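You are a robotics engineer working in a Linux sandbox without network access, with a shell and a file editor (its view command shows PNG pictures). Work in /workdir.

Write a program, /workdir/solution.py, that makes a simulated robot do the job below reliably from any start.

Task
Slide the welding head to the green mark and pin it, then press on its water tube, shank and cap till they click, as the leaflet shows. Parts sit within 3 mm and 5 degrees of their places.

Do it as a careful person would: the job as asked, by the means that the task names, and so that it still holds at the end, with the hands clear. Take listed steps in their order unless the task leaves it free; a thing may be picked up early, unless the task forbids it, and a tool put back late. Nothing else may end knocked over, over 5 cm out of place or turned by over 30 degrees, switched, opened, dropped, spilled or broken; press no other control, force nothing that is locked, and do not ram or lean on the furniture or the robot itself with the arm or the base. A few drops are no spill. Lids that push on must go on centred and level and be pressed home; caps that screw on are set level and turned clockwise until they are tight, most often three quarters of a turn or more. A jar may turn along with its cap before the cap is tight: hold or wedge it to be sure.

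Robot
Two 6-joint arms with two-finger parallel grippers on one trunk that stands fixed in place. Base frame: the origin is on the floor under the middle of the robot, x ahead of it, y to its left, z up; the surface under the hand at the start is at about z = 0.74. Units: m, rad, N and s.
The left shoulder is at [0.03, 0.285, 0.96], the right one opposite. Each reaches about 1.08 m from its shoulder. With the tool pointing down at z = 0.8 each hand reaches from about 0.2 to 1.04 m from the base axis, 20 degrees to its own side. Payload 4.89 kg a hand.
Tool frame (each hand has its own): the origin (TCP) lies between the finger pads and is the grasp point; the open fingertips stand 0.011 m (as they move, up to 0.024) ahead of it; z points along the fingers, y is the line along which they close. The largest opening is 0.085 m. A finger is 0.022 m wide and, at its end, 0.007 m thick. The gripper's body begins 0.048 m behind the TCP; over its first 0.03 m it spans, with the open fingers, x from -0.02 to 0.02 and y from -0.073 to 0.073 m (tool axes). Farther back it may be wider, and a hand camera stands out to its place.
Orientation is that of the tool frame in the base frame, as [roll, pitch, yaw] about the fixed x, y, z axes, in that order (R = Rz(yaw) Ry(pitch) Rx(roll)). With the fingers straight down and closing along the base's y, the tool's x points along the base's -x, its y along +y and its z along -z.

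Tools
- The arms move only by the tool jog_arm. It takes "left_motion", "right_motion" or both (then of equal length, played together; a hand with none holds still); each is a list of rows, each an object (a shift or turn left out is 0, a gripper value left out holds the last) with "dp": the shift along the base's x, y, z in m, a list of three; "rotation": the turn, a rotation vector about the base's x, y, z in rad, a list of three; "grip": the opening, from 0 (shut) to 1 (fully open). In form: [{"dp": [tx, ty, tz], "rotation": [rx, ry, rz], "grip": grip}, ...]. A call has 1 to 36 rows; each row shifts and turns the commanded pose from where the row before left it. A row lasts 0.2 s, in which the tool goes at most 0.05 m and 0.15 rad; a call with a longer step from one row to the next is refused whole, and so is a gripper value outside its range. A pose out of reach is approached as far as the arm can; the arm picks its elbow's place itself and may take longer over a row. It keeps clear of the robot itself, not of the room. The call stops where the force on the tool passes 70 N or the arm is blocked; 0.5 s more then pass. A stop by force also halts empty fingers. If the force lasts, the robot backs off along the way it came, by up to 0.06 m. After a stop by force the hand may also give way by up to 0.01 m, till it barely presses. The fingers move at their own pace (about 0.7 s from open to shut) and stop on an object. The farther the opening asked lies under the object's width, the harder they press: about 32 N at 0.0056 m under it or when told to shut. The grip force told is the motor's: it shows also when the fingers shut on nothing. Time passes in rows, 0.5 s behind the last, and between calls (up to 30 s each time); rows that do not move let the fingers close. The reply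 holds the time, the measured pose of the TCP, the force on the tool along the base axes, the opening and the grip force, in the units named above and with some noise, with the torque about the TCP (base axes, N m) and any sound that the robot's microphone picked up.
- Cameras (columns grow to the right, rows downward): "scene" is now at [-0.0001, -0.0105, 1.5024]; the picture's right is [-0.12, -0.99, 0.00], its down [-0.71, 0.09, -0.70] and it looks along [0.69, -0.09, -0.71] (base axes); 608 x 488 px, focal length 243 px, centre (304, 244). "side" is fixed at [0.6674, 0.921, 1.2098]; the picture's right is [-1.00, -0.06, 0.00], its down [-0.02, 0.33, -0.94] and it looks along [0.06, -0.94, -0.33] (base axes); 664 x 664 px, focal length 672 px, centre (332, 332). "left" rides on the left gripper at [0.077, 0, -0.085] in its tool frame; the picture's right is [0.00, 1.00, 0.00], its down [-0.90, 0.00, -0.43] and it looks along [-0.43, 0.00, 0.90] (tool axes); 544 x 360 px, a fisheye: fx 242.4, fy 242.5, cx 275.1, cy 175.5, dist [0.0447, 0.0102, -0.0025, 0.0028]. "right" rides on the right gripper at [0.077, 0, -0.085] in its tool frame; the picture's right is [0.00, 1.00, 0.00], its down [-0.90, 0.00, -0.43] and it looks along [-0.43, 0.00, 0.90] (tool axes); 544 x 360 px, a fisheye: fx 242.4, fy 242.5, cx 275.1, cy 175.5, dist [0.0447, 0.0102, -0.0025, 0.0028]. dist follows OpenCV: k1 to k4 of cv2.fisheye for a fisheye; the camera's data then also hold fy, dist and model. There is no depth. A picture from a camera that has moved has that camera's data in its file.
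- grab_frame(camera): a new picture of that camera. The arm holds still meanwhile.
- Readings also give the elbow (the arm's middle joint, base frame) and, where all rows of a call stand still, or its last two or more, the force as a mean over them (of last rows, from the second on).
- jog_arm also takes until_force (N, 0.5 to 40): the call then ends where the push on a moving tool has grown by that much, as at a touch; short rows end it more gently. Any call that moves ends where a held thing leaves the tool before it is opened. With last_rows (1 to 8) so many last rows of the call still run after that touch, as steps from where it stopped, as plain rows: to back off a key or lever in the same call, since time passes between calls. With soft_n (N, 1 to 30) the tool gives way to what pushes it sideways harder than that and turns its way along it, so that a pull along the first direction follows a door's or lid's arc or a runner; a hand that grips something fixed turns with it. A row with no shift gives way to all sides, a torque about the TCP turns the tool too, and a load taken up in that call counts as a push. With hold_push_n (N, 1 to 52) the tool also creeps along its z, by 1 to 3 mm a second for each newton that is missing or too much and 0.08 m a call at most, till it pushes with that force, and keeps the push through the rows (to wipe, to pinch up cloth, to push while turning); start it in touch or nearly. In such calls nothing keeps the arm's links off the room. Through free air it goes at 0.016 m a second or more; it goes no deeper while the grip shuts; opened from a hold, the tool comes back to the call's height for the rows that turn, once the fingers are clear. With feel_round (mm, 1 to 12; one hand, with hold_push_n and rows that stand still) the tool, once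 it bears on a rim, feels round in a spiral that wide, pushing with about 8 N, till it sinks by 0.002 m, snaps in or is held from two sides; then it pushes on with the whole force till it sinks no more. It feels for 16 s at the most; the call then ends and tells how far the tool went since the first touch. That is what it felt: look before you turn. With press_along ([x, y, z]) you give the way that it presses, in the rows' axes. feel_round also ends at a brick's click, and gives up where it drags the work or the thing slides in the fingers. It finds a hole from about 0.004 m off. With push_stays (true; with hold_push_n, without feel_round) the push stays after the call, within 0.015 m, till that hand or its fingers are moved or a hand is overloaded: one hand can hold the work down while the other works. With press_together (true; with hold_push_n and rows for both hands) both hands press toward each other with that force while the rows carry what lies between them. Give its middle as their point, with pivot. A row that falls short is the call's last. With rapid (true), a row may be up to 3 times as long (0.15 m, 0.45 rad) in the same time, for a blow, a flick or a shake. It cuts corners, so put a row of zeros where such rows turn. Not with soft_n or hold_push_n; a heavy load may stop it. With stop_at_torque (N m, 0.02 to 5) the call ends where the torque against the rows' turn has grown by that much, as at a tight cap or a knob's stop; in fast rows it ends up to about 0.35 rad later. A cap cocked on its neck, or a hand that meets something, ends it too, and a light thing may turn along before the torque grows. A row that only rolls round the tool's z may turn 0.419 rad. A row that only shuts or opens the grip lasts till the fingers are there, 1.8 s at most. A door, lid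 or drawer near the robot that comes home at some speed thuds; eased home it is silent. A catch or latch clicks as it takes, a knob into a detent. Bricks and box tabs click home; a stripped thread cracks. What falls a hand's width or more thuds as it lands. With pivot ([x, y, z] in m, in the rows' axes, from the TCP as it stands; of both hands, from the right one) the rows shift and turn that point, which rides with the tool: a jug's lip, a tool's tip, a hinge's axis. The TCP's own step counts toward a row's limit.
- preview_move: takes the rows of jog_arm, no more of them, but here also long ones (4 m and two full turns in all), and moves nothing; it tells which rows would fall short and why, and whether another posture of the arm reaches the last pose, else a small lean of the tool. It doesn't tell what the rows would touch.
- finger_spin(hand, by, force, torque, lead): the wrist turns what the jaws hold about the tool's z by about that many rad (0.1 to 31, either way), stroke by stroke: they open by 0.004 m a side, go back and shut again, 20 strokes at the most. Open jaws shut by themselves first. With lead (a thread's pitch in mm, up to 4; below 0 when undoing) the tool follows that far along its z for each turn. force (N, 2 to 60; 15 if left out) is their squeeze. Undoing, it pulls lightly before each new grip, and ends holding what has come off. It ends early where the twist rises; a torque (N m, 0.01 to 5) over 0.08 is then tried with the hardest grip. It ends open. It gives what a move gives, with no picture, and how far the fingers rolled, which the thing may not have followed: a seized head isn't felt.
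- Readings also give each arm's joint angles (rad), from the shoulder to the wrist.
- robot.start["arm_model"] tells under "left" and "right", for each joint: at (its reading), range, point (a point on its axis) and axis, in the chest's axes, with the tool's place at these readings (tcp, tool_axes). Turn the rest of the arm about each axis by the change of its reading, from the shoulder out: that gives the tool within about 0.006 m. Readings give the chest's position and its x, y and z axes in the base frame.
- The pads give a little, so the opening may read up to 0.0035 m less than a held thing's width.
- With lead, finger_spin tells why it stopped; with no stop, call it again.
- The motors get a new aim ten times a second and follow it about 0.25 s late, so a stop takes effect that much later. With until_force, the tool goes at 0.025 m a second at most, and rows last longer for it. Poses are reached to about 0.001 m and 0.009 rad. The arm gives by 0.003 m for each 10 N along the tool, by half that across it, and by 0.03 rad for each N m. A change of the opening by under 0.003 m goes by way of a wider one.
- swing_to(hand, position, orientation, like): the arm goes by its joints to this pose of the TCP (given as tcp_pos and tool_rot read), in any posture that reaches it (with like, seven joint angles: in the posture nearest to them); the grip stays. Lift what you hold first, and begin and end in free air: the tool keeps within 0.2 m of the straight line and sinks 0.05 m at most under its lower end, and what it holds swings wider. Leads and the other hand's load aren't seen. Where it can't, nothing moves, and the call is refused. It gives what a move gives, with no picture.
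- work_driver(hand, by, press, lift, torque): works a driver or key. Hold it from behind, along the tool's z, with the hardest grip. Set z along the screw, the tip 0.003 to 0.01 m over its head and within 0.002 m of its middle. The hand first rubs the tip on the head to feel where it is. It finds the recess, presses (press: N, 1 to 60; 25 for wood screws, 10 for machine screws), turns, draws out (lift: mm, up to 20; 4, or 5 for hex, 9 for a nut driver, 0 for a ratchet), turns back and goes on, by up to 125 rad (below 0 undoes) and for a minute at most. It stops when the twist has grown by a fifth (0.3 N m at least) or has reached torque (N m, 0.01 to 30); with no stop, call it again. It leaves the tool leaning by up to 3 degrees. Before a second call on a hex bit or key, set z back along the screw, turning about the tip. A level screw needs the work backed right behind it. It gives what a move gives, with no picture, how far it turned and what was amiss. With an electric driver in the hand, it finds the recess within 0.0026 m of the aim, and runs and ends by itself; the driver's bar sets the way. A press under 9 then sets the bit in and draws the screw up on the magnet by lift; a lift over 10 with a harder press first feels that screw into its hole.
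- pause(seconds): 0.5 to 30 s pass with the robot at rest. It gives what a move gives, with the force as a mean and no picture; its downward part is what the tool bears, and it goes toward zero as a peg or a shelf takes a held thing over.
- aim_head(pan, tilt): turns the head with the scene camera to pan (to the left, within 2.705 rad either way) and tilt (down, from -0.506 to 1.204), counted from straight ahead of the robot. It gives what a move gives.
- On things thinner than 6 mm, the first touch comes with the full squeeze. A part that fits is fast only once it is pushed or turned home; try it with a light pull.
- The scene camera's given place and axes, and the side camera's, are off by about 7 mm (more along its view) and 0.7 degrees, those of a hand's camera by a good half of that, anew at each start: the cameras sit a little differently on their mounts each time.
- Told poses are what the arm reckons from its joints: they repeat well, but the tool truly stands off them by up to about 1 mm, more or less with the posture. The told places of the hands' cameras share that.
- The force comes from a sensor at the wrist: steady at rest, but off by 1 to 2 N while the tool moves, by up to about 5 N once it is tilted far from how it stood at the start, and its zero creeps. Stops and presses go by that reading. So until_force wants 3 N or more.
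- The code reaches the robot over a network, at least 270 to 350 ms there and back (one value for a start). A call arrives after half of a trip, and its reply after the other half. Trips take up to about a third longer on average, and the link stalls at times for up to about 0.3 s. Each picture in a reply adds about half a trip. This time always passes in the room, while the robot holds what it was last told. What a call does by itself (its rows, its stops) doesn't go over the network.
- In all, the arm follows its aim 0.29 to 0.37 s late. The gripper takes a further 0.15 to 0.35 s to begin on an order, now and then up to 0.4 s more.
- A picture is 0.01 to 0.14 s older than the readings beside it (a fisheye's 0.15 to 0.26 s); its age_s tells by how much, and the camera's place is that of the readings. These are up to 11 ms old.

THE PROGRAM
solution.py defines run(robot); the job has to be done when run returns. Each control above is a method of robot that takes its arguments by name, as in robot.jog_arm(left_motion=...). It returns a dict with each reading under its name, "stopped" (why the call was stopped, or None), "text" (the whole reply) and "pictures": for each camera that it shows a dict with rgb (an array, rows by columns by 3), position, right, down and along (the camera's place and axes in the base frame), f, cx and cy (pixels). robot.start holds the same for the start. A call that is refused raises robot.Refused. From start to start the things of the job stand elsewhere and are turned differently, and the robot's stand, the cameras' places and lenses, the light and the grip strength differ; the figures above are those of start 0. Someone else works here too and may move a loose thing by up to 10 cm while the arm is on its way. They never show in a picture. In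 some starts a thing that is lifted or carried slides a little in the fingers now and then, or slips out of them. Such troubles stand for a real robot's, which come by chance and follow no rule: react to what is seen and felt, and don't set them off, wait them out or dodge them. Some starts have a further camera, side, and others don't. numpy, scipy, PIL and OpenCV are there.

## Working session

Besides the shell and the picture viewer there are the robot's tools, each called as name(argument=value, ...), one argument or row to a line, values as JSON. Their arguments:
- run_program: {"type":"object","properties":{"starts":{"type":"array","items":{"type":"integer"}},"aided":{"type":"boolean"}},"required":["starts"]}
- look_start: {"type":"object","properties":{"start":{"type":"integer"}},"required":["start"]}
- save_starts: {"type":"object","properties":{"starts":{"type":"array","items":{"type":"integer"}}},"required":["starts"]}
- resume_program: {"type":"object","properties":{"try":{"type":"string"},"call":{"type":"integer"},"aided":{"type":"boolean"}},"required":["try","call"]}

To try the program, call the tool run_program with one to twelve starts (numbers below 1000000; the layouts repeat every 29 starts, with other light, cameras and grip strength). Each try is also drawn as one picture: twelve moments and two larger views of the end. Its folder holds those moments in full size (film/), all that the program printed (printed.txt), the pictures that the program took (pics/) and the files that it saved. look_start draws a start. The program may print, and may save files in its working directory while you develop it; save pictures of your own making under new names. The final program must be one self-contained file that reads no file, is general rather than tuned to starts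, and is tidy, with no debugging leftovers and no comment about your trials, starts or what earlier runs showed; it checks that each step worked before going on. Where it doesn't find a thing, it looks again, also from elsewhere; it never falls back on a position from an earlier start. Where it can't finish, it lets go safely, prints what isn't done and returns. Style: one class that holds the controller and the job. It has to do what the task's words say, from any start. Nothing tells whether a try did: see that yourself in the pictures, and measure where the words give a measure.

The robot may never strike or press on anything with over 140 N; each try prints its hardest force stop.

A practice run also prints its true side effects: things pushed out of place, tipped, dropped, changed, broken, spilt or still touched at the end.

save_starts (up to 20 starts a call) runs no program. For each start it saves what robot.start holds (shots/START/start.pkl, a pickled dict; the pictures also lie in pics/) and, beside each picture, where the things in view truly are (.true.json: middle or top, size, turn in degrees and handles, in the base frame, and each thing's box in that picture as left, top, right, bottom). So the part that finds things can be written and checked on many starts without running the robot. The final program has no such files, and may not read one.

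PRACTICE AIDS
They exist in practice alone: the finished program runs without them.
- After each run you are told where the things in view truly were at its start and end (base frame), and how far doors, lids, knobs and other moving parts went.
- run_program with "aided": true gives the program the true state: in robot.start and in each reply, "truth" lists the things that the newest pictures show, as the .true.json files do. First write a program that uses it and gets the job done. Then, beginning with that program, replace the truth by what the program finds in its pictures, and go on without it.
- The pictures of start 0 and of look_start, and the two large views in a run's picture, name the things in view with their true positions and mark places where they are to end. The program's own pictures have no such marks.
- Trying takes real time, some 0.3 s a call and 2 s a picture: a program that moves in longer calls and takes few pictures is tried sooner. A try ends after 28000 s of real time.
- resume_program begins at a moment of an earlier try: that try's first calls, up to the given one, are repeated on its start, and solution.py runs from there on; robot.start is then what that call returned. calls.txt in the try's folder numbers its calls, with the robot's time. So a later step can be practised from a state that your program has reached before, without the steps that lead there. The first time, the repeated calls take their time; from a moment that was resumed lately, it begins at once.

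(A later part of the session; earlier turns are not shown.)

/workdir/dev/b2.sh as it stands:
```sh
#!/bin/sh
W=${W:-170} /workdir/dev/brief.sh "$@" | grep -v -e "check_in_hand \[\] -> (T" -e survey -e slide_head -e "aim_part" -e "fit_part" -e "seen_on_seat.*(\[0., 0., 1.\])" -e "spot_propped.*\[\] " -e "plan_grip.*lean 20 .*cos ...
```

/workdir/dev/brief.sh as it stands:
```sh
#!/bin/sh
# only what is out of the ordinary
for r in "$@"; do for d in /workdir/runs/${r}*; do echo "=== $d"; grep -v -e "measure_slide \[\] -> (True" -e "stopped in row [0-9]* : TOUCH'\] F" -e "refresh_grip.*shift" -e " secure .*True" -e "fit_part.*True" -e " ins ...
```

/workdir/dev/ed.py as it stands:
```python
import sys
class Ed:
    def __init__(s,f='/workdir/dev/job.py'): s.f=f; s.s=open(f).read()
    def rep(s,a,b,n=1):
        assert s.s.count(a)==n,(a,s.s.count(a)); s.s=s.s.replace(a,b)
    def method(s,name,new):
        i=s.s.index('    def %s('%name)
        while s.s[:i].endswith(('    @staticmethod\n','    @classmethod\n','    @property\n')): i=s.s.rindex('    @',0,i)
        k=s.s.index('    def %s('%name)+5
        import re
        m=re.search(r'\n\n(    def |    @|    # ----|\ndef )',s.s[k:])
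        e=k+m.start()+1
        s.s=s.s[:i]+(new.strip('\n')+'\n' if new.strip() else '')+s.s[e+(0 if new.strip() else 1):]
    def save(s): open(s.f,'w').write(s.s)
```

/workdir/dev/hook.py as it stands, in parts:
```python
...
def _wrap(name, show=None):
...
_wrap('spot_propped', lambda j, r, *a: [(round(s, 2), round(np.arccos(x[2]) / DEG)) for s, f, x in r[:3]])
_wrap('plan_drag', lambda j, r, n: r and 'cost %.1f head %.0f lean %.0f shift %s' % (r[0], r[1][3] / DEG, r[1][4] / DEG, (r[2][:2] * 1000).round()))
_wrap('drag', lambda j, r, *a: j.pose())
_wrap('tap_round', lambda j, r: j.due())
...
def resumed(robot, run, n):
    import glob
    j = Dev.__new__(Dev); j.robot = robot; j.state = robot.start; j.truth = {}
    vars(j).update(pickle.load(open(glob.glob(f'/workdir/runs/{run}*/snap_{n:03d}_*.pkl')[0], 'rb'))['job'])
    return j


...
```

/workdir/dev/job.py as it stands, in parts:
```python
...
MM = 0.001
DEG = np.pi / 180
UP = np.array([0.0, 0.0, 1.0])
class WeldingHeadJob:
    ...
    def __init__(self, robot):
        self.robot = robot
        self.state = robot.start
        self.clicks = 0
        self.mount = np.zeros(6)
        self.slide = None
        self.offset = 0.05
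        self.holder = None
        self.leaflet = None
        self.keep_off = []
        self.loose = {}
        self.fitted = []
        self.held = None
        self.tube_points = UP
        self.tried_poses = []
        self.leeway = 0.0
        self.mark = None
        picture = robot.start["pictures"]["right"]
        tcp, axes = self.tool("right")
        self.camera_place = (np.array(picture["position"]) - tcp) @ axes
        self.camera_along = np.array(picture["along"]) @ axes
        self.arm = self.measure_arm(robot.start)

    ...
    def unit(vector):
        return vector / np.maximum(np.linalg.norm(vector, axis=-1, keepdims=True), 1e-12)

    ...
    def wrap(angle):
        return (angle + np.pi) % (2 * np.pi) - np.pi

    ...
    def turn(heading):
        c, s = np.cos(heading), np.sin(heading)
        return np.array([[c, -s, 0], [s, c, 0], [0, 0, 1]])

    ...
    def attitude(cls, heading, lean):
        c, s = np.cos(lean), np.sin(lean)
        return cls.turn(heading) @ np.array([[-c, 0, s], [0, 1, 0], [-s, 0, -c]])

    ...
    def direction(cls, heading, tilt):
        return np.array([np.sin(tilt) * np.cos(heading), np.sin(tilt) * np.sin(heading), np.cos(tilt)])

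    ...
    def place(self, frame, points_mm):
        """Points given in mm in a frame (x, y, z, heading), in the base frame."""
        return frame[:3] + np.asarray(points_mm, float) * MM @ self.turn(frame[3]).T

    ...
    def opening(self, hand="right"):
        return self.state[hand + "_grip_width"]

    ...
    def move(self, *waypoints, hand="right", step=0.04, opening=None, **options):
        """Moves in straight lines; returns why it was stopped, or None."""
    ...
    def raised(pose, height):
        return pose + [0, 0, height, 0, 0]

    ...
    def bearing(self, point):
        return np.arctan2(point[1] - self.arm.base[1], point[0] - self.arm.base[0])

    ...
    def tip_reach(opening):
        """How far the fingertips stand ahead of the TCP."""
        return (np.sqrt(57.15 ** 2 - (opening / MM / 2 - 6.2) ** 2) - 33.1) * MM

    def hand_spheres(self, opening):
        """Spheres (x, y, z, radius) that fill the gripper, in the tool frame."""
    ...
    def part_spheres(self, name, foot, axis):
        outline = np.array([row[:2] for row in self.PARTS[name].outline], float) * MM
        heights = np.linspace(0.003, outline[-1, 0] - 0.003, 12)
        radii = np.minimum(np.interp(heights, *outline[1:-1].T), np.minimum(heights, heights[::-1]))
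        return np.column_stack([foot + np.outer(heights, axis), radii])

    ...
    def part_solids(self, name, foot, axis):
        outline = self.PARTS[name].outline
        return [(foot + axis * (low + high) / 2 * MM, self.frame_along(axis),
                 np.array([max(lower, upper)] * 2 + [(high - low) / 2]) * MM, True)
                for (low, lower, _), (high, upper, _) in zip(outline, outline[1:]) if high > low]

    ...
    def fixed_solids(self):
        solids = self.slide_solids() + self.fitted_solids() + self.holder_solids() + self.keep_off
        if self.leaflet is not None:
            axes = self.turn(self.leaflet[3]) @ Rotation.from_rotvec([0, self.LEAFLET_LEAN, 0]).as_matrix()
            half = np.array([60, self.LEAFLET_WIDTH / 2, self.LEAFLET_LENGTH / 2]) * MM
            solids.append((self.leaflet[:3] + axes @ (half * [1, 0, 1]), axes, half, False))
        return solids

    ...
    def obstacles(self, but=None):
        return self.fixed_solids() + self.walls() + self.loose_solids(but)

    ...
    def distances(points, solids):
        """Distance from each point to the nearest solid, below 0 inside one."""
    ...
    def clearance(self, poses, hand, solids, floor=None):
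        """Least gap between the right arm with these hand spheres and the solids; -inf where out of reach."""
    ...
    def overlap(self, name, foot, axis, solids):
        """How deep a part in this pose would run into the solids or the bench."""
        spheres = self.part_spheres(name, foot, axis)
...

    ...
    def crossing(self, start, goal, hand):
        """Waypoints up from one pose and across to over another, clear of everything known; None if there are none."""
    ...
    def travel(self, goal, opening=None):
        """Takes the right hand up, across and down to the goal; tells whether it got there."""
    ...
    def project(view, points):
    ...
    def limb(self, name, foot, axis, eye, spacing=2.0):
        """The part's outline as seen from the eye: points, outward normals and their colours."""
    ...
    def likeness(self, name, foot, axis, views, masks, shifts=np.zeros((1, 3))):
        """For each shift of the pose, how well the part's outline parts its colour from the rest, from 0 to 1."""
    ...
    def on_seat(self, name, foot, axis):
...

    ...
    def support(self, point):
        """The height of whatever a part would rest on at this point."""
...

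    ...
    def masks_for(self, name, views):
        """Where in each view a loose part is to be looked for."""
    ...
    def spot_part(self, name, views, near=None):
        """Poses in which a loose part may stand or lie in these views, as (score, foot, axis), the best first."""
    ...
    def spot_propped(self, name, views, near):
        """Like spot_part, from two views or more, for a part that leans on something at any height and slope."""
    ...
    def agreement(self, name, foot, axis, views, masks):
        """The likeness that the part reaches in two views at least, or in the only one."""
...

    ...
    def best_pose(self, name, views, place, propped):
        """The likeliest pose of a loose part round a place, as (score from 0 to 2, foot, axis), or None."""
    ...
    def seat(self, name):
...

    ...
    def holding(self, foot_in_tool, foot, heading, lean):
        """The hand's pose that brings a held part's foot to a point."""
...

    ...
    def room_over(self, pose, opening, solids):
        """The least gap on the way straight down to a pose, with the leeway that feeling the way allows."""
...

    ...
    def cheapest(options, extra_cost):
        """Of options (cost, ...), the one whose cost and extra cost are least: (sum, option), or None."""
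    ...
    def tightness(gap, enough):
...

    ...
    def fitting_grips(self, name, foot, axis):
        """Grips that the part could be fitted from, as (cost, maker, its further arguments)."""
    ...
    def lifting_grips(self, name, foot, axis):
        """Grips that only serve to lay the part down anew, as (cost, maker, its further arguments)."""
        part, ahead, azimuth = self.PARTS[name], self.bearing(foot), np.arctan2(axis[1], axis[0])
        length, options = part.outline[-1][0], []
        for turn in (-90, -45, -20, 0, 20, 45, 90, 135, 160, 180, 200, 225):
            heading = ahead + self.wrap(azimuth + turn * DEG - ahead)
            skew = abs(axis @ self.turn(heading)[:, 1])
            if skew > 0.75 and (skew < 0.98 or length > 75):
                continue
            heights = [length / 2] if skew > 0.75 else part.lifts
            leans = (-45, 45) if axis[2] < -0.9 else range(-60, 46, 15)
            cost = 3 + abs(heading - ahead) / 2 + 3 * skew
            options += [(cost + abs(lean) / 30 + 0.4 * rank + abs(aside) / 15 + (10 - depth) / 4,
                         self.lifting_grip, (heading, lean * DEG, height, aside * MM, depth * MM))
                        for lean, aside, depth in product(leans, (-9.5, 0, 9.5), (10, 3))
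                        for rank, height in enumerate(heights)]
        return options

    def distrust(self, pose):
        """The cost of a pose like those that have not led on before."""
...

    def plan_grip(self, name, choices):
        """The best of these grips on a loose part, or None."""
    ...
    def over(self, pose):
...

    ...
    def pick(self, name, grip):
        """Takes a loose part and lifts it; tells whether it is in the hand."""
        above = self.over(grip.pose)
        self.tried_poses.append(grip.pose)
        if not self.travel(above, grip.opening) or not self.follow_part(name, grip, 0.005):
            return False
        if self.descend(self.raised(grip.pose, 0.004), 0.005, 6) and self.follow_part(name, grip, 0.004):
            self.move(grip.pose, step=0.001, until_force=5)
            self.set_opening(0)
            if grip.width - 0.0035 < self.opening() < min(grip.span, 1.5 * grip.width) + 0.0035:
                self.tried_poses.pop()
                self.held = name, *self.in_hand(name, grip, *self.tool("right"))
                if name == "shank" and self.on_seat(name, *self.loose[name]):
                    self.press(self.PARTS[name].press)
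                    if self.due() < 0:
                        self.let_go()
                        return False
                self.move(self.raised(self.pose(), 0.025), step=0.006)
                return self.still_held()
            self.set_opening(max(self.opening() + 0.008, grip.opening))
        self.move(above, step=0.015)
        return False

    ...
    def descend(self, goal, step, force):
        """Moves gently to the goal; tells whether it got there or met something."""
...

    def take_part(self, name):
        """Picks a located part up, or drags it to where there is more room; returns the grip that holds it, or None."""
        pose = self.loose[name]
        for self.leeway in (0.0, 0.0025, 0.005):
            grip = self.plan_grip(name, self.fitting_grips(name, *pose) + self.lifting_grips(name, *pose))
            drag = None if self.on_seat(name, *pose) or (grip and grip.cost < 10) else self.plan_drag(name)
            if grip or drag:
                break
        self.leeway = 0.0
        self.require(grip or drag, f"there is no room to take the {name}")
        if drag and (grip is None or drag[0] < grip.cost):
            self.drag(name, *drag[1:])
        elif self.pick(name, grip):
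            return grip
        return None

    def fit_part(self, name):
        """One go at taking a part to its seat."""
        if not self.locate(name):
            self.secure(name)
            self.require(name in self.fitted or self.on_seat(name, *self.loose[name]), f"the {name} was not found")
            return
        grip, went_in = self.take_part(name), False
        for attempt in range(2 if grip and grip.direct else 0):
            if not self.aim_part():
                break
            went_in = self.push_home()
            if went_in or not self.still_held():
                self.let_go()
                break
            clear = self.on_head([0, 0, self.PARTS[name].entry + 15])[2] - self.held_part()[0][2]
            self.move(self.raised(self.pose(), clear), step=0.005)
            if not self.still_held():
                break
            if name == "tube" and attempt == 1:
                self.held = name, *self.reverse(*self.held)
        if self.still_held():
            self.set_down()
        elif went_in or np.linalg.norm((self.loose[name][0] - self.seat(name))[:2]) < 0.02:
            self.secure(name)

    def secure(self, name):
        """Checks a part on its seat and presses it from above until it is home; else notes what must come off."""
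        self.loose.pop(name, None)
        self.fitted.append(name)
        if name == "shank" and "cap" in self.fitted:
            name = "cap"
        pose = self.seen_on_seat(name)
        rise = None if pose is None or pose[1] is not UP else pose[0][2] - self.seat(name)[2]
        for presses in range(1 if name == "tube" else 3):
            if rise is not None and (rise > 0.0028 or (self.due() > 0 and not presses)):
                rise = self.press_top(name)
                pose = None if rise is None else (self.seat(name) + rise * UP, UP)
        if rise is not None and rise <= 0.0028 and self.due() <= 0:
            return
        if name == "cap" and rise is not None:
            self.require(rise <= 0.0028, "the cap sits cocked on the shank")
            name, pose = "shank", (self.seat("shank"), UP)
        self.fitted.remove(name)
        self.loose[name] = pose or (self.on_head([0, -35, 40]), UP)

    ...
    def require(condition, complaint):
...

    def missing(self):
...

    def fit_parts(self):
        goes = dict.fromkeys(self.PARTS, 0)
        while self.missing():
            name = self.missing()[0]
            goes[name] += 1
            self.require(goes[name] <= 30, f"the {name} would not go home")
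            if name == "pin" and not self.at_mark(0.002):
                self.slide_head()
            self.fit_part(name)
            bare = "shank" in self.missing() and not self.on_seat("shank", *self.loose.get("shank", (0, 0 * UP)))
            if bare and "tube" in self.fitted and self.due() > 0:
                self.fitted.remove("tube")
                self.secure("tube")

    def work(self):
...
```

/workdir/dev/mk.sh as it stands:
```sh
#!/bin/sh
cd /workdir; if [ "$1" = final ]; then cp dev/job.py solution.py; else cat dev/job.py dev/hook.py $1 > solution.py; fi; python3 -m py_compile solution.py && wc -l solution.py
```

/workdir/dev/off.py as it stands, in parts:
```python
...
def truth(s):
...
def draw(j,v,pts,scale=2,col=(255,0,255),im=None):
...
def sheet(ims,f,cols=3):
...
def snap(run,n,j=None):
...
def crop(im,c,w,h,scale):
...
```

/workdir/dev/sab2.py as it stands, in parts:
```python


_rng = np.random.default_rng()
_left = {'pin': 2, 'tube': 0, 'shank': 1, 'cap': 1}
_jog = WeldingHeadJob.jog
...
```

```bash
cd /workdir/dev; cat > p17.py <<'EOF'
from ed import Ed
e = Ed()
e.rep("if grip.width - 0.0035 < self.opening() < min(grip.span, 1.5 * grip.width) + 0.0035:",
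      "if -0.0035 < self.opening() - grip.width < 0.0023:")
e.rep("""            cost = 3 + abs(heading - ahead) / 2 + 3 * skew
""", """            cost = 3 + abs(heading - ahead) / 2 + (8 if name == "cap" and skew < 0.75 else 3) * skew
""")
e.method('plan_drag', '''
    def fingertip_poses(self, points, headings, solids):
        """The free poses with the shut fingertips at one of these points."""
        poses = [self.holding([0.011 * np.sign(lean), 0, self.tip_reach(0)], point, heading, lean)
                 for point, heading, lean in product(points, headings, np.arange(-60, 61, 15) * DEG)]
        return [pose for pose in poses if self.room_over(pose, 0, solids) > 0]

    def behind(self, name, way):
        """The points from which fingertips could push a loose part along a level direction."""
        part, (foot, axis) = self.PARTS[name], self.loose[name]
        middle, solids = self.middle(name, foot, axis), self.part_solids(name, foot, axis)
        line = middle - np.outer(np.arange(0, 0.08, 0.002), way)
        points = line[self.distances(line, solids) > 0.009][:3:2]
        points[:, 2] = [max(self.support(point) + 0.003, middle[2] - 0.004) for point in points]
        return points[points[:, 2] < middle[2] + 0.2 * part.width * MM]

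    def plan_shove(self, name):
        """How the shut fingertips could move a part toward the open bench: (cost, pose, shift, from above), or None."""
        part, (foot, axis), solids = self.PARTS[name], self.loose[name], self.obstacles(but=name)
        ahead, azimuth = self.bearing(foot), np.arctan2(axis[1], axis[0])
        tops = [foot + (axis * height + UP * part.width / 2) * MM for height in part.lifts]
        if abs(axis[2]) > 0.7:
            tops = [foot + axis * part.outline[-1][0] * MM * (axis[2] > 0)]
        headings = ahead + self.wrap(azimuth + np.arange(0, 360, 45) * DEG - ahead)
        above = [(pose, True) for pose in self.fingertip_poses(tops, headings, solids)]
        away = (self.middle(name, foot, axis) - self.place(self.slide, [-130, -170, 0])) * [1, 1, 0]
        sunk, options = self.overlap(name, foot, axis, solids), []
        for heading, length in product(headings, (0.05, 0.025)):
            way = self.turn(heading)[:, 0]
            gain = np.linalg.norm(away) - np.linalg.norm(away + length * way)
            if gain > 0 and all(self.overlap(name, foot + length * way * share, axis, solids) < sunk + 0.008
                                for share in (0.5, 1)):
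                pushes = self.fingertip_poses(self.behind(name, way), headings, self.obstacles())
                cost = 10.5 - 50 * gain + 2 * abs(np.sin(heading - azimuth))
                options += [(cost + 1.5 * on_top + abs(pose[4]) + abs(pose[3] - ahead) / 2 + self.distrust(pose), pose,
                             np.r_[length * way, 0, 0], on_top)
                            for pose, on_top in above + [(pose, False) for pose in pushes]]
        plan = self.cheapest(options, lambda pose, shift, _: self.tightness(
            min(self.room_over(pose + shift * share, 0, solids) for share in (0, 0.5, 1)), 0.005))
        return plan and (plan[0], *plan[1][1:])
''')
e.method('drag', '''
    def shove(self, name, pose, shift, on_top):
        """Moves a loose part along with the shut fingertips, from behind or bearing lightly on its top."""
        self.tried_poses.append(pose)
        if not self.travel(self.over(pose), 0.0):
            return
        if self.descend(self.raised(pose, 0.012), 0.005, 6):
            touched = not self.descend(self.raised(pose, -0.012 * on_top), 0.002, 3)
            if touched == on_top:
                start = self.raised(self.pose(), -0.0015 * on_top)
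                self.move(start, start + shift, step=0.002, until_force=10)
                self.loose[name] = self.loose[name][0] + (self.pose() - start)[:3], self.loose[name][1]
        self.move(self.over(self.pose()), step=0.015)
''')
e.method('take_part', '''
    def take_part(self, name):
        """Picks a located part up, or shoves it to where there is more room; returns the grip on it, or None."""
        pose = self.loose[name]
        for self.leeway in (0.0, 0.0025, 0.005):
            grip = self.plan_grip(name, self.fitting_grips(name, *pose) + self.lifting_grips(name, *pose))
            shove = None if self.on_seat(name, *pose) or (grip and grip.cost < 10) else self.plan_shove(name)
            if grip or shove:
                break
        self.leeway = 0.0
        self.require(grip or shove, f"there is no room to take the {name}")
        if shove and (grip is None or shove[0] < grip.cost):
            self.shove(name, *shove[1:])
        elif self.pick(name, grip):
            return grip
        return None
''')
e.rep("""        grip, went_in = self.take_part(name), False
""", """        by_pin = np.linalg.norm((self.middle(name, *self.loose[name]) - self.seat("pin"))[:2]) < 0.04
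        grip, went_in = self.take_part(name), False
""")
e.rep("""            self.secure(name)

    def secure(self, name):
""", """            self.secure(name)
        if grip and by_pin and name != "pin":
            self.secure("pin")

    def secure(self, name):
""")
e.rep("""        self.fitted.append(name)
        if name == "shank" and""", """        self.fitted.add(name)
        if name == "shank" and""")
e.rep("self.fitted = []", "self.fitted = set()")
e.rep("""                self.fitted.remove("tube")
                self.secure("tube")
""", """                self.secure("tube")
""")
e.save()
EOF
python3 p17.py; python3 - <<'EOF'
s=open('/workdir/dev/hook.py').read()
s=s.replace("_wrap('plan_drag', lambda j, r, n: r and 'cost %.1f head %.0f lean %.0f shift %s' % (r[0], r[1][3] / DEG, r[1][4] / DEG, (r[2][:2] * 1000).round()))","_wrap('plan_shove', lambda j, r, n: r and 'cost %.1f head %.0f lean %.0f shift %s %s' % (r[0], r[1][3] / DEG, r[1][4] / DEG, (r[2][:2] * 1000).round(), 'top' if r[3] else 'PUSH'))").replace("_wrap('drag',","_wrap('shove',")
s=s.replace("['job'])\n    return j","['job'])\n    j.fitted = set(j.fitted)\n    return j")
open('/workdir/dev/hook.py','w').write(s)
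EOF
grep -n "self.fitted" job.py; awk 'length>120' job.py; cat > t26.py <<'EOF'
from off import *
for run,n,name,key in (('038_start60',81,'shank','copper shank'),('038_start60',101,'shank','copper shank'),('038_start62',39,'shank','copper shank'),('038_start59',117,'cap',''),('037_start44',168,'cap',''),('037_start44',183,'cap','')):
    j=None;vs=[]
    for k in range(n-4,n+1):
        j,v=snap(run,k,j);vs.append(v)
    c=np.array(j.truth[key or 'copper tip cap']['centre'])
    b=j.best_pose(name,vs,c,True)
    if b is None: print('none');continue
    j.loose[name]=b[1:];j.tried_poses=[]
    t=time.time();r=j.plan_shove(name)
    print(run,n,b[2].round(2),r and (round(r[0],1),((r[1][:3]-c)*1000).round(),(r[1][3:]/DEG).round(),(r[2]*1000).round(),r[3]),round(time.time()-t,1))
EOF
python3 t26.py
```

```text
94:        self.fitted = set()
300:        return [solid for name in self.fitted for solid in self.part_solids(name, self.seat(name), UP)]
313:        solids = self.slide_solids() + self.fitted_solids() + self.holder_solids() + self.keep_off
755:        warm += [solid for solid in self.fitted_solids() if solid[0][2] > self.seat("pin")[2] + 0.025]
1636:        return sum(self.PARTS[name].clicks for name in self.fitted) - self.clicks
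1758:            self.require(name in self.fitted or self.on_seat(name, *self.loose[name]), f"the {name} was not found")
1785:        self.fitted.add(name)
1786:        if name == "shank" and "cap" in self.fitted:
1799:        self.fitted.remove(name)
1810:        return [name for name in self.PARTS if name not in self.fitted]
1822:            if bare and "tube" in self.fitted and self.due() > 0:
038_start60 81 [-0.99  0.11 -0.03] (np.float64(9.1), array([63., -4., 22.]), array([39., 15.]), array([-50.,   5.,   0.,   0.,   0.]), False) 0.7
038_start60 101 [-0.99  0.1  -0.04] (np.float64(9.6), array([64., -7., 21.]), array([-6., 15.]), array([-50.,   5.,   0.,   0.,   0.]), False) 0.8
038_start62 39 [-0.74 -0.67 -0.04] (np.float64(9.1), array([47., 41., 20.]), array([42.,  0.]), array([-37., -33.,   0.,   0.,   0.]), False) 1.4
none
037_start44 168 [-0.01 -0.1  -0.99] (np.float64(15.3), array([ 9., -9., 30.]), array([-51., -60.]), array([ -5., -50.,   0.,   0.,   0.]), True) 1.9
037_start44 183 [-0.88 -0.47 -0.02] (np.float64(10.5), array([20.,  5., 21.]), array([73., 45.]), array([-22., -12.,   0.,   0.,   0.]), False) 2.1
```

```bash
cd /workdir/dev; grep -n grab_frame ../runs/038_start60/calls.txt | sed -n 81p; grep -n grab_frame ../runs/038_start62/calls.txt | sed -n 39p; grep -n grab_frame ../runs/038_start59/calls.txt | sed -n 88p; cat > x_go2.py <<'EOF'


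def run(robot):
    t = round(robot.start['time'])
    run_, n = min(((605, '038_start60', 81), (274, '038_start62', 39), (627, '038_start59', 88)), key=lambda e: abs(e[0] - t))[1:]
    j = resumed(robot, run_, n)
    name = j.missing()[0]
    j.loose[name] = (j.pose()[:3] * [1, 1, 0] + [0, 0, 0.75], UP) if name not in j.loose else j.loose[name]
    j.run()
EOF
./mk.sh dev/x_go2.py
```

```text
254:254 605.2 s grab_frame
121:121 274.4 s grab_frame
281:281 627.8 s grab_frame
1960 solution.py
```

resume_program(
  try="runs/038_start60",
  call=254,
  aided=true,
)

```text
start 60: the program ran to its end; ended at 879 s after 113 calls; force stops 0; side effects: none; picture: runs/039_start60/film.png
truly, at the start (base frame, m): locking pin middle [0.719, -0.305, 0.765], turned 108.0 degrees; brass water tube middle [0.643, -0.195, 0.78], turned -85.0 degrees; copper shank middle [0.948, -0.049, 0.788], turned -30.0 degrees; copper tip cap middle [0.863, -0.206, 0.75], turned -58.0 degrees; grey parts holder middle [0.643, -0.195, 0.752], turned -85.0 degrees; welding head middle [0.765, 0.174, 0.792], slid to 0.0 (shut 0.0, open 0.05)
truly, at the end (base frame, m): locking pin middle [0.743, 0.005, 0.777], turned 79.0 degrees; brass water tube middle [0.765, 0.051, 0.834], turned -105.0 degrees; copper shank middle [0.765, 0.051, 0.85], turned 60.0 degrees; copper tip cap middle [0.765, 0.051, 0.899], turned -73.0 degrees; grey parts holder middle [0.643, -0.195, 0.752], turned -84.0 degrees
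truly, parts that move: welding head slides from 0 (shut) to 50 (open) mm: 0 at the start, -0.1 to 50.9 on the way, 49.2 at the end
Done: the head is pinned at the mark, and tube, shank and cap have clicked home.
```

resume_program(
  try="runs/038_start62",
  call=121,
  aided=true,
)

```text
start 62: the program ran to its end; ended at 474 s after 84 calls; force stops 0; side effects: none; picture: runs/040_start62/film.png
truly, at the start (base frame, m): locking pin middle [0.898, 0.031, 0.765], turned -67.0 degrees; brass water tube middle [0.815, -0.203, 0.78], turned -125.0 degrees; copper shank middle [0.612, -0.194, 0.788], turned -146.0 degrees; copper tip cap middle [0.597, -0.043, 0.75], turned -57.0 degrees; welding head middle [0.765, 0.174, 0.792], slid to 0.0 (shut 0.0, open 0.05); grey parts holder middle [0.815, -0.203, 0.752], turned -125.0 degrees
truly, at the end (base frame, m): locking pin middle [0.743, 0.005, 0.776], turned -83.0 degrees; brass water tube middle [0.765, 0.05, 0.834], turned -143.0 degrees; copper shank middle [0.765, 0.05, 0.85], turned 60.0 degrees; copper tip cap middle [0.765, 0.05, 0.899], turned -91.0 degrees
truly, parts that move: welding head slides from 0 (shut) to 50 (open) mm: 0 at the start, 0 to 50.9 on the way, 50.1 at the end
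Done: the head is pinned at the mark, and tube, shank and cap have clicked home.
```

resume_program(
  try="runs/038_start59",
  call=281,
  aided=true,
)

```text
start 59: the program ran to its end; ended at 912 s after 119 calls; force stops 0; side effects: none; picture: runs/041_start59/film.png
truly, at the start (base frame, m): locking pin middle [0.974, -0.218, 0.765], turned 29.0 degrees; brass water tube middle [0.778, -0.335, 0.78], turned -96.0 degrees; copper shank middle [0.631, -0.157, 0.788], turned -35.0 degrees; copper tip cap middle [0.657, -0.235, 0.75], turned 51.0 degrees; welding head middle [0.815, 0.075, 0.792], slid to 0.0 (shut 0.0, open 0.05); grey parts holder middle [0.778, -0.335, 0.752], turned -96.0 degrees
truly, at the end (base frame, m): locking pin middle [0.793, -0.095, 0.777], turned -80.0 degrees; brass water tube middle [0.815, -0.049, 0.834], turned -104.0 degrees; copper shank middle [0.815, -0.049, 0.85], turned 180.0 degrees; copper tip cap middle [0.815, -0.049, 0.899], turned 133.0 degrees
truly, parts that move: welding head slides from 0 (shut) to 50 (open) mm: 0 at the start, 0 to 51.2 on the way, 49.2 at the end
Done: the head is pinned at the mark, and tube, shank and cap have clicked home.
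```

```bash
cd /workdir/dev; for r in 039_start60 040_start62 041_start59; do W=150 ./b2.sh $r | grep -v -e spot_propped -e set_down | head -30; done; grep -h "seen_on_seat \['pin" ../runs/041*/log.txt; cp job.py job_v9.py
```

```text
=== /workdir/runs/039_start60
 627.6 c265 plan_grip ['shank'] -> None #86
 627.6 c265 plan_shove ['shank'] -> cost 9.1 head 39 lean 15 shift [-50. 5.] PUSH #86
 656.5 c270 TRUTH moved copper shank [0.77, -0.031, 0.775] -> [0.726, -0.03, 0.774] 95 -88.0
 658.9 c271 shove ['shank'] -> [ 0.7836 -0.0294 0.8821 0.68 0.257 ] #86
 681.8 c283 plan_grip ['shank'] -> LIFT head -2 lean 0 h 60 open 45 w 24 cost 8.4 #91
 752.5 c311 plan_grip ['shank'] -> fit head -108 lean -43 h 38 open 44 w 24 cost 1.3 #99
 804.7 c331 push_home [] -> (True, 'foot-seat [ 0.6 -0.8 0.3]') #102
 864.1 c360 push_home [] -> (True, 'foot-seat [-0.1 -0.1 0.3]') #108
=== /workdir/runs/040_start62
 296.7 c132 plan_grip ['shank'] -> LIFT head -3 lean 30 h 45 open 64 w 24 cost 36.3 #44
 296.7 c132 plan_shove ['shank'] -> cost 9.1 head 42 lean 0 shift [-37. -33.] PUSH #44
 326.5 c137 TRUTH moved copper shank [0.809, -0.132, 0.753] -> [0.775, -0.164, 0.753] 93 -47.0
 329.3 c138 shove ['shank'] -> [ 0.8186 -0.1242 0.8823 0.7276 -0.002 ] #44
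 351.2 c149 plan_grip ['shank'] -> fit head -138 lean -43 h 54 open 32 w 24 cost 4.9 #49
 403.6 c169 push_home [] -> (True, 'foot-seat [ 0.9 -0.4 0.1]') #52
 459.1 c198 push_home [] -> (True, 'foot-seat [ 0.5 -0.4 -0. ]') #58
=== /workdir/runs/041_start59
 649.3 c293 plan_grip ['cap'] -> LIFT head 20 lean 45 h 7 open 29 w 16 cost 15.0 #93
 649.3 c293 plan_shove ['cap'] -> None #93
 664.1 c295 follow_part ['cap'] -> LOST #94
 664.1 c295 pick ['cap'] -> (False, 0.0287, 0.1, None) #94
 686.8 c308 plan_grip ['cap'] -> None #99
 686.8 c308 plan_shove ['cap'] -> cost 11.5 head 87 lean 0 shift [-50. 3.] top #99
 717.2 c314 shove ['cap'] -> [ 0.8068 -0.0867 0.8919 1.5236 0.002 ] #99
 740.1 c327 plan_grip ['cap'] -> None #104
 740.1 c327 plan_shove ['cap'] -> cost 13.2 head 39 lean 45 shift [ -5. -50.] top #104
 770.2 c332 TRUTH moved copper tip cap [0.812, -0.088, 0.79] -> [0.812, -0.111, 0.789] 117 -19.0
 772.3 c333 shove ['cap'] -> [ 0.801 -0.1441 0.8924 0.683 0.784 ] #104
 793.2 c345 plan_grip ['cap'] -> LIFT head 110 lean 15 h 7 open 44 w 16 cost 8.6 #109
 811.1 c351 TRUTH moved copper tip cap [0.812, -0.111, 0.789] -> [0.811, -0.108, 0.789] 118 -4.0
 856.8 c373 plan_grip ['cap'] -> fit head -139 lean -41 h 4.5 open 36 w 16 cost 1.4 #117
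 898.8 c393 push_home [] -> (True, 'foot-seat [-0.5 -0.6 0.2]') #120
 834.6 c361      seen_on_seat ['pin'] -> (array([ 0.794 , -0.0944,  0.7519]), array([0., 0., 1.])) (pic 112, cpu 0.1)
```

```bash
cd /workdir/dev; sed -i "s/_left = {'pin': 2, 'tube': 0, 'shank': 1, 'cap': 1}/_left = {'pin': 1, 'tube': 1, 'shank': 1, 'cap': 1}/" sab2.py; ./mk.sh dev/sab2.py
```

```text
1974 solution.py
```

run_program(
  starts=[67,68,70,72,75,77,79,81],
  aided=true,
)

```text
start 67: the program ran to its end; ended at 982 s after 417 calls; force stops 0; side effects: none; picture: runs/042_start67/film.png
truly, at the start (base frame, m): locking pin middle [0.821, -0.242, 0.765], turned 17.0 degrees; brass water tube middle [0.642, -0.146, 0.78], turned -61.0 degrees; copper shank middle [0.849, -0.187, 0.788], turned -150.0 degrees; copper tip cap middle [0.642, -0.298, 0.75], turned 92.0 degrees; welding head middle [0.765, 0.124, 0.792], slid to 0.0 (shut 0.0, open 0.05); grey parts holder middle [0.642, -0.146, 0.752], turned -61.0 degrees
truly, at the end (base frame, m): locking pin middle [0.743, -0.045, 0.776], turned 93.0 degrees; brass water tube middle [0.765, 0.0, 0.834], turned -133.0 degrees; copper shank middle [0.765, 0.0, 0.85], turned -116.0 degrees; copper tip cap middle [0.765, 0.0, 0.899], turned -150.0 degrees; grey parts holder middle [0.642, -0.146, 0.752], turned -61.0 degrees
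truly, parts that move: welding head slides from 0 (shut) to 50 (open) mm: 0 at the start, -1.4 to 50.2 on the way, 49.5 at the end
Done: the head is pinned at the mark, and tube, shank and cap have clicked home.

start 68: the program ran to its end; ended at 982 s after 430 calls; force stops 1, the hardest at 70 N; side effects: none; picture: runs/042_start68/film.png
truly, at the start (base frame, m): locking pin middle [0.811, -0.054, 0.773], turned 140.0 degrees; brass water tube middle [0.674, -0.191, 0.78], turned -61.0 degrees; copper shank middle [0.834, -0.161, 0.788], turned -156.0 degrees; copper tip cap middle [0.692, -0.316, 0.75], turned -81.0 degrees; grey parts holder middle [0.674, -0.191, 0.752], turned -61.0 degrees; welding head middle [0.765, 0.174, 0.792], slid to 0.0 (shut 0.0, open 0.05)
truly, at the end (base frame, m): locking pin middle [0.743, 0.005, 0.776], turned -147.0 degrees; brass water tube middle [0.765, 0.051, 0.834], turned -49.0 degrees; copper shank middle [0.765, 0.051, 0.85], turned -121.0 degrees; copper tip cap middle [0.765, 0.051, 0.9], turned 159.0 degrees; grey parts holder middle [0.674, -0.191, 0.752], turned -61.0 degrees
truly, parts that move: welding head slides from 0 (shut) to 50 (open) mm: 0 at the start, -0.6 to 51.2 on the way, 49.2 at the end
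Done: the head is pinned at the mark, and tube, shank and cap have clicked home.

start 70: the program ran to its end; ended at 727 s after 333 calls; force stops 0; side effects: wh cap on the floor; picture: runs/042_start70/film.png
truly, at the start (base frame, m): locking pin middle [0.662, -0.222, 0.765], turned -139.0 degrees; brass water tube middle [0.849, -0.209, 0.78], turned -73.0 degrees; copper shank middle [0.99, -0.164, 0.788], turned -11.0 degrees; copper tip cap middle [0.66, 0.006, 0.75], turned -18.0 degrees; welding head middle [0.815, 0.174, 0.792], slid to 0.0 (shut 0.0, open 0.05); grey parts holder middle [0.849, -0.209, 0.752], turned -73.0 degrees
truly, at the end (base frame, m): locking pin middle [0.793, 0.005, 0.776], turned -89.0 degrees; brass water tube middle [0.815, 0.049, 0.834], turned -31.0 degrees; copper shank middle [0.815, 0.049, 0.85], turned -120.0 degrees; copper tip cap middle [1.069, -0.337, 0.008], turned 91.0 degrees
truly, parts that move: welding head slides from 0 (shut) to 50 (open) mm: 0 at the start, 0 to 50.9 on the way, 50.5 at the end
Stopped: the cap was not found. Not done: cap.

start 72: the program ran to its end; ended at 242 s after 115 calls; force stops 0; side effects: wh pin on the floor; picture: runs/042_start72/film.png
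truly, at the start (base frame, m): locking pin middle [0.762, -0.194, 0.765], turned 8.0 degrees; brass water tube middle [0.588, -0.183, 0.78], turned -99.0 degrees; copper shank middle [0.886, -0.111, 0.788], turned -38.0 degrees; copper tip cap middle [0.79, -0.058, 0.75], turned 151.0 degrees; grey parts holder middle [0.588, -0.183, 0.752], turned -99.0 degrees; welding head middle [0.665, 0.174, 0.792], slid to 0.0 (shut 0.0, open 0.05)
truly, at the end (base frame, m): locking pin middle [0.794, -0.238, 0.012], turned 40.0 degrees; brass water tube middle [0.588, -0.183, 0.78], turned -99.0 degrees; copper shank middle [0.886, -0.111, 0.788], turned -38.0 degrees; copper tip cap middle [0.79, -0.058, 0.75], turned 151.0 degrees; grey parts holder middle [0.588, -0.183, 0.752], turned -99.0 degrees
truly, parts that move: welding head slides from 0 (shut) to 50 (open) mm: 0 at the start, -1.1 to 50.8 on the way, 50.8 at the end
Stopped: the pin was not found. Not done: pin, tube, shank, cap.

start 75: the program ran to its end; ended at 779 s after 336 calls; force stops 0; side effects: none; picture: runs/042_start75/film.png
truly, at the start (base frame, m): locking pin middle [0.378, -0.028, 0.765], turned -173.0 degrees; brass water tube middle [0.641, -0.226, 0.78], turned -90.0 degrees; copper shank middle [0.429, -0.016, 0.788], turned -139.0 degrees; copper tip cap middle [0.71, -0.095, 0.75], turned 144.0 degrees; welding head middle [0.565, 0.175, 0.792], slid to 0.0 (shut 0.0, open 0.05); leaflet middle [0.801, 0.209, 0.873], turned -104.0 degrees; grey parts holder middle [0.641, -0.226, 0.752], turned -90.0 degrees
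truly, at the end (base frame, m): locking pin middle [0.543, 0.005, 0.776], turned -130.0 degrees; brass water tube middle [0.565, 0.05, 0.834], turned -73.0 degrees; copper shank middle [0.565, 0.05, 0.85], turned -80.0 degrees; copper tip cap middle [0.565, 0.05, 0.899], turned -29.0 degrees; grey parts holder middle [0.641, -0.226, 0.752], turned -90.0 degrees
truly, parts that move: welding head slides from 0 (shut) to 50 (open) mm: 0 at the start, -1.3 to 50.7 on the way, 49.9 at the end
Done: the head is pinned at the mark, and tube, shank and cap have clicked home.

start 77: the program ran to its end; ended at 575 s after 263 calls; force stops 0; side effects: none; picture: runs/042_start77/film.png
truly, at the start (base frame, m): locking pin middle [0.692, -0.306, 0.765], turned -36.0 degrees; brass water tube middle [0.825, -0.221, 0.78], turned -96.0 degrees; copper shank middle [0.642, -0.083, 0.788], turned -23.0 degrees; copper tip cap middle [0.933, -0.197, 0.75], turned 95.0 degrees; grey parts holder middle [0.825, -0.221, 0.752], turned -96.0 degrees
truly, at the end (base frame, m): locking pin middle [0.843, -0.045, 0.776], turned 123.0 degrees; brass water tube middle [0.865, -0.001, 0.834], turned -90.0 degrees; copper shank middle [0.865, -0.001, 0.85], turned -82.0 degrees; copper tip cap middle [0.865, -0.001, 0.899], turned 5.0 degrees; welding head middle [0.865, 0.074, 0.792], slid to 0.0504 (shut 0.0, open 0.05); leaflet middle [1.136, 0.337, 0.873], turned -101.0 degrees
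truly, parts that move: welding head slides from 0 (shut) to 50 (open) mm: 0 at the start, -0.4 to 50.8 on the way, 50.4 at the end
Done: the head is pinned at the mark, and tube, shank and cap have clicked home.

start 79: the program ran to its end; ended at 682 s after 302 calls; force stops 0; side effects: none; picture: runs/042_start79/film.png
truly, at the start (base frame, m): locking pin middle [0.838, -0.071, 0.773], turned -121.0 degrees; brass water tube middle [0.678, -0.147, 0.78], turned -66.0 degrees; copper shank middle [0.966, -0.159, 0.788], turned 62.0 degrees; copper tip cap middle [0.898, -0.186, 0.75], turned -166.0 degrees; grey parts holder middle [0.678, -0.147, 0.752], turned -66.0 degrees
truly, at the end (base frame, m): locking pin middle [0.793, 0.005, 0.776], turned -68.0 degrees; brass water tube middle [0.794, 0.038, 0.831], turned 92.0 degrees; copper shank middle [0.817, 0.048, 0.835], turned 4.0 degrees; copper tip cap middle [0.898, -0.186, 0.75], turned -166.0 degrees; grey parts holder middle [0.679, -0.148, 0.752], turned -66.0 degrees
truly, parts that move: welding head slides from 0 (shut) to 50 (open) mm: 0 at the start, 0 to 50.1 on the way, 49.6 at the end
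Stopped: the tube was not found. Not done: tube, shank, cap.

start 81: the program ran to its end; ended at 698 s after 303 calls; force stops 0; side effects: none; picture: runs/042_start81/film.png
truly, at the start (base frame, m): locking pin middle [0.895, -0.139, 0.765], turned 50.0 degrees; brass water tube middle [0.642, -0.203, 0.78], turned -62.0 degrees; copper shank middle [0.701, -0.322, 0.753], turned 118.0 degrees; copper tip cap middle [0.583, -0.1, 0.75], turned 1.0 degrees; grey parts holder middle [0.642, -0.203, 0.752], turned -62.0 degrees; welding head middle [0.765, 0.174, 0.792], slid to 0.0 (shut 0.0, open 0.05)
truly, at the end (base frame, m): locking pin middle [0.743, 0.005, 0.776], turned 59.0 degrees; brass water tube middle [0.765, 0.05, 0.834], turned 76.0 degrees; copper shank middle [0.765, 0.05, 0.85], turned 0.0 degrees; copper tip cap middle [0.765, 0.05, 0.899], turned 112.0 degrees; grey parts holder middle [0.642, -0.203, 0.752], turned -62.0 degrees
truly, parts that move: welding head slides from 0 (shut) to 50 (open) mm: 0 at the start, 0 to 50.8 on the way, 49.9 at the end
Done: the head is pinned at the mark, and tube, shank and cap have clicked home.
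```

```bash
cd /workdir/dev; grep -B12 -A8 "passed its limit" ../runs/042_start68/log.txt | cut -c1-210 | grep -v spot_propped; echo; W=170 ./b2.sh 042_start79 | grep -v -e set_down | tail -22
```

```text
 375.0 c169   inspect ['shank'] -> (True, 'cap [ 0.691 -0.316  0.75 ] t0 err [-0.5  0.3 -0.2] t0 | shank [0.855 0.017 0.765] t116 err [-0.6 -0.6 -0.3] t115 holder [ 0.673  -0.1911  0.7398 -1.0293]') (pic 59, cp
 375.0 c169   plan_grip ['shank'] -> None (pic 59, cpu 4.9)
 375.0 c169   plan_shove ['shank'] -> cost 13.7 head 91 lean 15 shift [  1. -50.] top (pic 59, cpu 0.5)
 405.0 c173    . {'until_force': 3} ['stopped in row 7 : TOUCH'] F [1.4, -0.5, 0.9] w 0.0 
 406.4 c174    . {'until_force': 3} ['stopped in row 3 : TOUCH'] F [0.4, -0.8, 1.0] w 0.0 
 412.9 c175    TRUTH moved copper shank [0.856, 0.018, 0.765] -> [0.856, 0.012, 0.765] 116 -62.0
 415.2 c176   shove ['shank'] -> [ 0.8657 -0.028   0.8827  1.5925  0.261 ] (pic 59, cpu 0.3)
 415.2 c176  fit_part ['shank'] -> no (pic 59, cpu 25.4)
 442.8 c189   inspect ['shank'] -> (True, 'cap [ 0.691 -0.316  0.75 ] t0 err [-0.5  0.3 -0.2] t0 | shank [0.856 0.012 0.764] t116 err [-0.2 -0.  -0.6] t116 holder [ 0.673  -0.1911  0.7398 -1.0293]') (pic 64, cp
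 442.8 c189   plan_grip ['shank'] -> LIFT head 3 lean 0 h 60 open 44 w 24 cost 5.6 (pic 64, cpu 0.5)
 473.1 c197   pick ['shank'] -> (True, 0.024, 30.8, array([ 54.4455,   0.    , -12.1114])) (pic 66, cpu 0.4)
 475.4 c198     . {} ['stopped in row 6 : the force on the tool passed its limit at 70 N (the readings are from after the stop)'] F [0.1, 0.2, -2.8] w 0.024 foot-seat [ 30.1 -51.9  98. ]
 475.4 c198    travel [] -> FAILED [0.521  0.0051 0.7961 0.7451 0.4528] at [ 0.8485  0.0005  0.8877  0.0436 -0.002 ] (pic 66, cpu 0.2)
 479.6 c199    . {'until_force': 3} ['stopped in row 17 : TOUCH'] F [1.2, 0.6, -2.0] w 0.024 foot-seat [ 29.9 -51.9  67.1]
 480.9 c200    . {'until_force': 3} ['stopped in row 2 : TOUCH'] F [0.9, 0.2, -2.7] w 0.024 foot-seat [ 29.9 -52.   67. ]
 486.2 c203   set_down [] -> None (pic 66, cpu 0.3)
 486.2 c203  fit_part ['shank'] -> no (pic 66, cpu 12.7)
 512.4 c217   inspect ['shank'] -> (True, 'cap [ 0.691 -0.316  0.75 ] t0 err [-0.5  0.3 -0.2] t0 | shank [ 0.858 -0.014  0.755] t103 err [-0.6  0.  -0.8] t102 holder [ 0.673  -0.1911  0.7398 -1.0293]') (pic 71,
 541.6 c229   inspect ['shank'] -> (True, 'cap [ 0.691 -0.316  0.75 ] t0 err [-0.5  0.3 -0.2] t0 | shank [ 0.858 -0.014  0.756] t103 err [-0.8 -0.2 -0.3] t102 holder [ 0.673  -0.1911  0.7398 -1.0293]') (pic 76,
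 541.6 c229   plan_grip ['shank'] -> LIFT head 5 lean 0 h 60 open 54 w 24 cost 4.8 (pic 76, cpu 0.2)

 94.2 c39 . {} ['heard: thud'] F [-0.4, 0.5, -0.5] w 0.0 foot-seat [ 0.2 0.4 48.5]
 105.7 c46 seen_on_seat ['pin'] -> None #17
 159.3 c70 plan_grip ['pin'] -> fit head 20 lean -28 h 39 open 43 w 23 cost 1.3 #27
 189.9 c80 measure_slide [] -> (False, [3], ([0.8149, 0.049 , 0.74 , 0.0045]), (0.0005)) #30
 209.7 c90 push_home [] -> (True, 'foot-seat [ 0.8 -0.2 0.7]') #30
 245.8 c110 SABOTAGE tube row 0 of 16
 250.8 c111 . {} ['heard: thud'] F [-0.5, 1.6, 0.3] w 0.0 foot-seat [-0.3 1. 41.1]
 263.2 c118 seen_on_seat ['tube'] -> None #39
 319.4 c143 plan_grip ['tube'] -> LIFT head 25 lean 15 h 34 open 26 w 6 cost 4.2 #49
 386.8 c170 plan_grip ['tube'] -> fit head 42 lean -38 h 46 open 26 w 6 cost 0.4 #56
 434.4 c191 tap_round [] -> -1 #59
 434.4 c191 push_home [] -> (True, 'foot-seat [ 1.8 0.1 -0.6]') #59
 470.6 c209 SABOTAGE shank row 7 of 15
 475.5 c210 TRUTH moved brass water tube [0.815, 0.05, 0.834] -> [0.794, 0.038, 0.831] 66 92.0
 475.5 c210 . {} ['heard: pop'] F [-0.7, 1.4, -0.2] w 0.0 foot-seat [-0.2 0.3 86.2]
 486.9 c216 seen_on_seat ['shank'] -> None #68
 498.4 c222 seen_on_seat ['tube'] -> None #71
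 526.5 c235 spot_propped ['tube'] -> [((0.54), 66)] #76
 526.5 c235 inspect ['tube'] -> (False, 'cap [ 0.899 -0.187 0.75 ] t0 err [ 0.9 -0.9 -0.2] t0 | shank [0.815 0.015 0.828] t0 err [ -2.3 -33.4 -6.7] t93 holder [ 0.6772 -0
 647.1 c291 inspect ['tube'] -> (False, 'cap [ 0.899 -0.187 0.75 ] t0 err [ 1.2 -1. -0. ] t0 | shank [0.815 0.015 0.828] t0 err [ -2.3 -33.4 -6.7] t93 holder [ 0.6772 -0.
 647.1 c291 look_at [] -> NO VIEW (([0.8126, 0.469 , 0.7398]), (0.8684532609928537), -0.4363323129985824, 0.3) #99
 674.7 c300 seen_on_seat ['tube'] -> None #103
```

```bash
cd /workdir/dev; cat > t27.py <<'EOF'
from off import *
j,v=snap('042_start68',66)
print(j.pose(),j.slide,j.loose['shank'],j.leaflet)
p=j.pose(); p[2]+=0.021
foot,axis=j.loose['shank']; axes=j.attitude(*p[3:])
j.held=('shank',np.array([54.4455,0,-12.1114])*MM,j.unit(axis@axes*[1,0,1]))
hand=np.vstack([j.hand_spheres(0.024),j.part_spheres(*j.held)])
goal=np.array([0.521,0.0051,0.7961,0.7451,0.4528])
legs=j.crossing(p,goal,hand); print(p); print(np.array(legs))
S=j.fixed_solids()
path=np.vstack([np.linspace(a,b,8) for a,b in zip([p]+legs,legs[:3])])
for q in path: print(q,round(j.clearance([q],hand,S)*1000,1), round(j.clearance([q],j.part_spheres(*j.held),S)*1000,1))
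EOF
python3 t27.py; ls ../runs/042_start68/pics | sed -n '1,3p'; grep -n "" ../runs/042_start68/calls.txt | sed -n '195,200p'
```

```text
[0.8661 0.0125 0.7772 0.0526 0.005 ] [0.764  0.0496 0.7399 0.0029] (array([0.8124, 0.0097, 0.7857]), array([ 0.8969,  0.0485, -0.4395])) [ 1.0386  0.2711  0.7398 -0.059 ]
[0.8661 0.0125 0.7982 0.0526 0.005 ]
[[ 0.8397 -0.0017  0.9332  0.0526  0.005 ]
 [ 0.8397 -0.0017  0.9332  0.0526  0.005 ]
 [ 0.521   0.0051  0.9332  0.7451  0.4528]
 [ 0.521   0.0051  0.9332  0.7451  0.4528]]
[0.8661 0.0125 0.7982 0.0526 0.005 ] 3.2 9.4
[0.8623 0.0105 0.8175 0.0526 0.005 ] 7.9 11.2
[0.8585 0.0084 0.8368 0.0526 0.005 ] 9.8 13.1
[0.8548 0.0064 0.8561 0.0526 0.005 ] 6.7 15.1
[0.851  0.0044 0.8753 0.0526 0.005 ] 3.5 17.1
[0.8472 0.0024 0.8946 0.0526 0.005 ] 0.5 19.1
[0.8434 0.0003 0.9139 0.0526 0.005 ] 11.5 21.1
[ 0.8397 -0.0017  0.9332  0.0526  0.005 ] 12.0 24.9
[ 0.8397 -0.0017  0.9332  0.0526  0.005 ] 12.0 24.9
[ 0.8397 -0.0017  0.9332  0.0526  0.005 ] 12.0 24.9
[ 0.8397 -0.0017  0.9332  0.0526  0.005 ] 12.0 24.9
[ 0.8397 -0.0017  0.9332  0.0526  0.005 ] 12.0 24.9
[ 0.8397 -0.0017  0.9332  0.0526  0.005 ] 12.0 24.9
[ 0.8397 -0.0017  0.9332  0.0526  0.005 ] 12.0 24.9
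[ 0.8397 -0.0017  0.9332  0.0526  0.005 ] 12.0 24.9
[ 0.8397 -0.0017  0.9332  0.0526  0.005 ] 12.0 24.9
[ 0.8397 -0.0017  0.9332  0.0526  0.005 ] 12.0 24.9
[ 0.7941 -0.0007  0.9332  0.1515  0.069 ] 17.1 23.4
[0.7486 0.0003 0.9332 0.2505 0.1329] 31.3 31.3
[0.7031 0.0012 0.9332 0.3494 0.1969] 53.0 53.0
[0.6576 0.0022 0.9332 0.4483 0.2609] 86.1 86.1
[0.612  0.0032 0.9332 0.5472 0.3249] 125.7 125.7
[0.5665 0.0041 0.9332 0.6462 0.3888] 167.1 167.1
[0.521  0.0051 0.9332 0.7451 0.4528] 165.4 165.4
000_left.json
000_left.png
000_right.json
195:195 468.6 s jog_arm
196:196 470.9 s jog_arm
197:197 473.1 s jog_arm
198:198 475.4 s jog_arm
199:199 479.6 s jog_arm
200:200 480.9 s jog_arm
```

```bash
cd /workdir/dev; cat > t28.py <<'EOF'
from off import *
ims=[];j=None;vs=[]
for n in range(72,77):
    j,v=snap('042_start79',n,j);vs.append(v)
for name,key in (('tube','brass water tube'),('shank','copper shank')):
    c=np.array(j.truth[key]['centre']);masks=j.masks_for(name,vs);L=j.PARTS[name].outline[-1][0]/2000
    R=j.spot_part(name,vs,c)[:3]+j.spot_propped(name,vs,c)[:4]
    for s,f,a in R: print(name,' %.2f'%s,((f+a*L-c)*1000).round(1),a.round(2),'%.2f'%j.agreement(name,f,a,vs,masks),[round(float(j.likeness(name,f,a,[v],[m])[0]),2) for v,m in zip(vs,masks)])
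    if name=='tube':
      for v,m in zip(vs,masks):
        im=draw(j,v,j.limb(name,*R[0][1:],v.eye)[0],2) if R else draw(j,v,[c],2)
        ims.append(crop(im,j.project(v,c),300,300,2))
sheet(ims,'a.png',5)
EOF
python3 t28.py
```

```text
tube  0.55 [-0.  -1.1 -0.1] [-0.67 -0.62  0.41] 0.48 [0.2, 0.36, 0.36, 0.66, 0.48]
shank  0.50 [ 0.9  0.2 -1.9] [ 0.08 -1.   -0.02] 0.45 [0.62, 0.22, 0.45, 0.22, 0.41]
```

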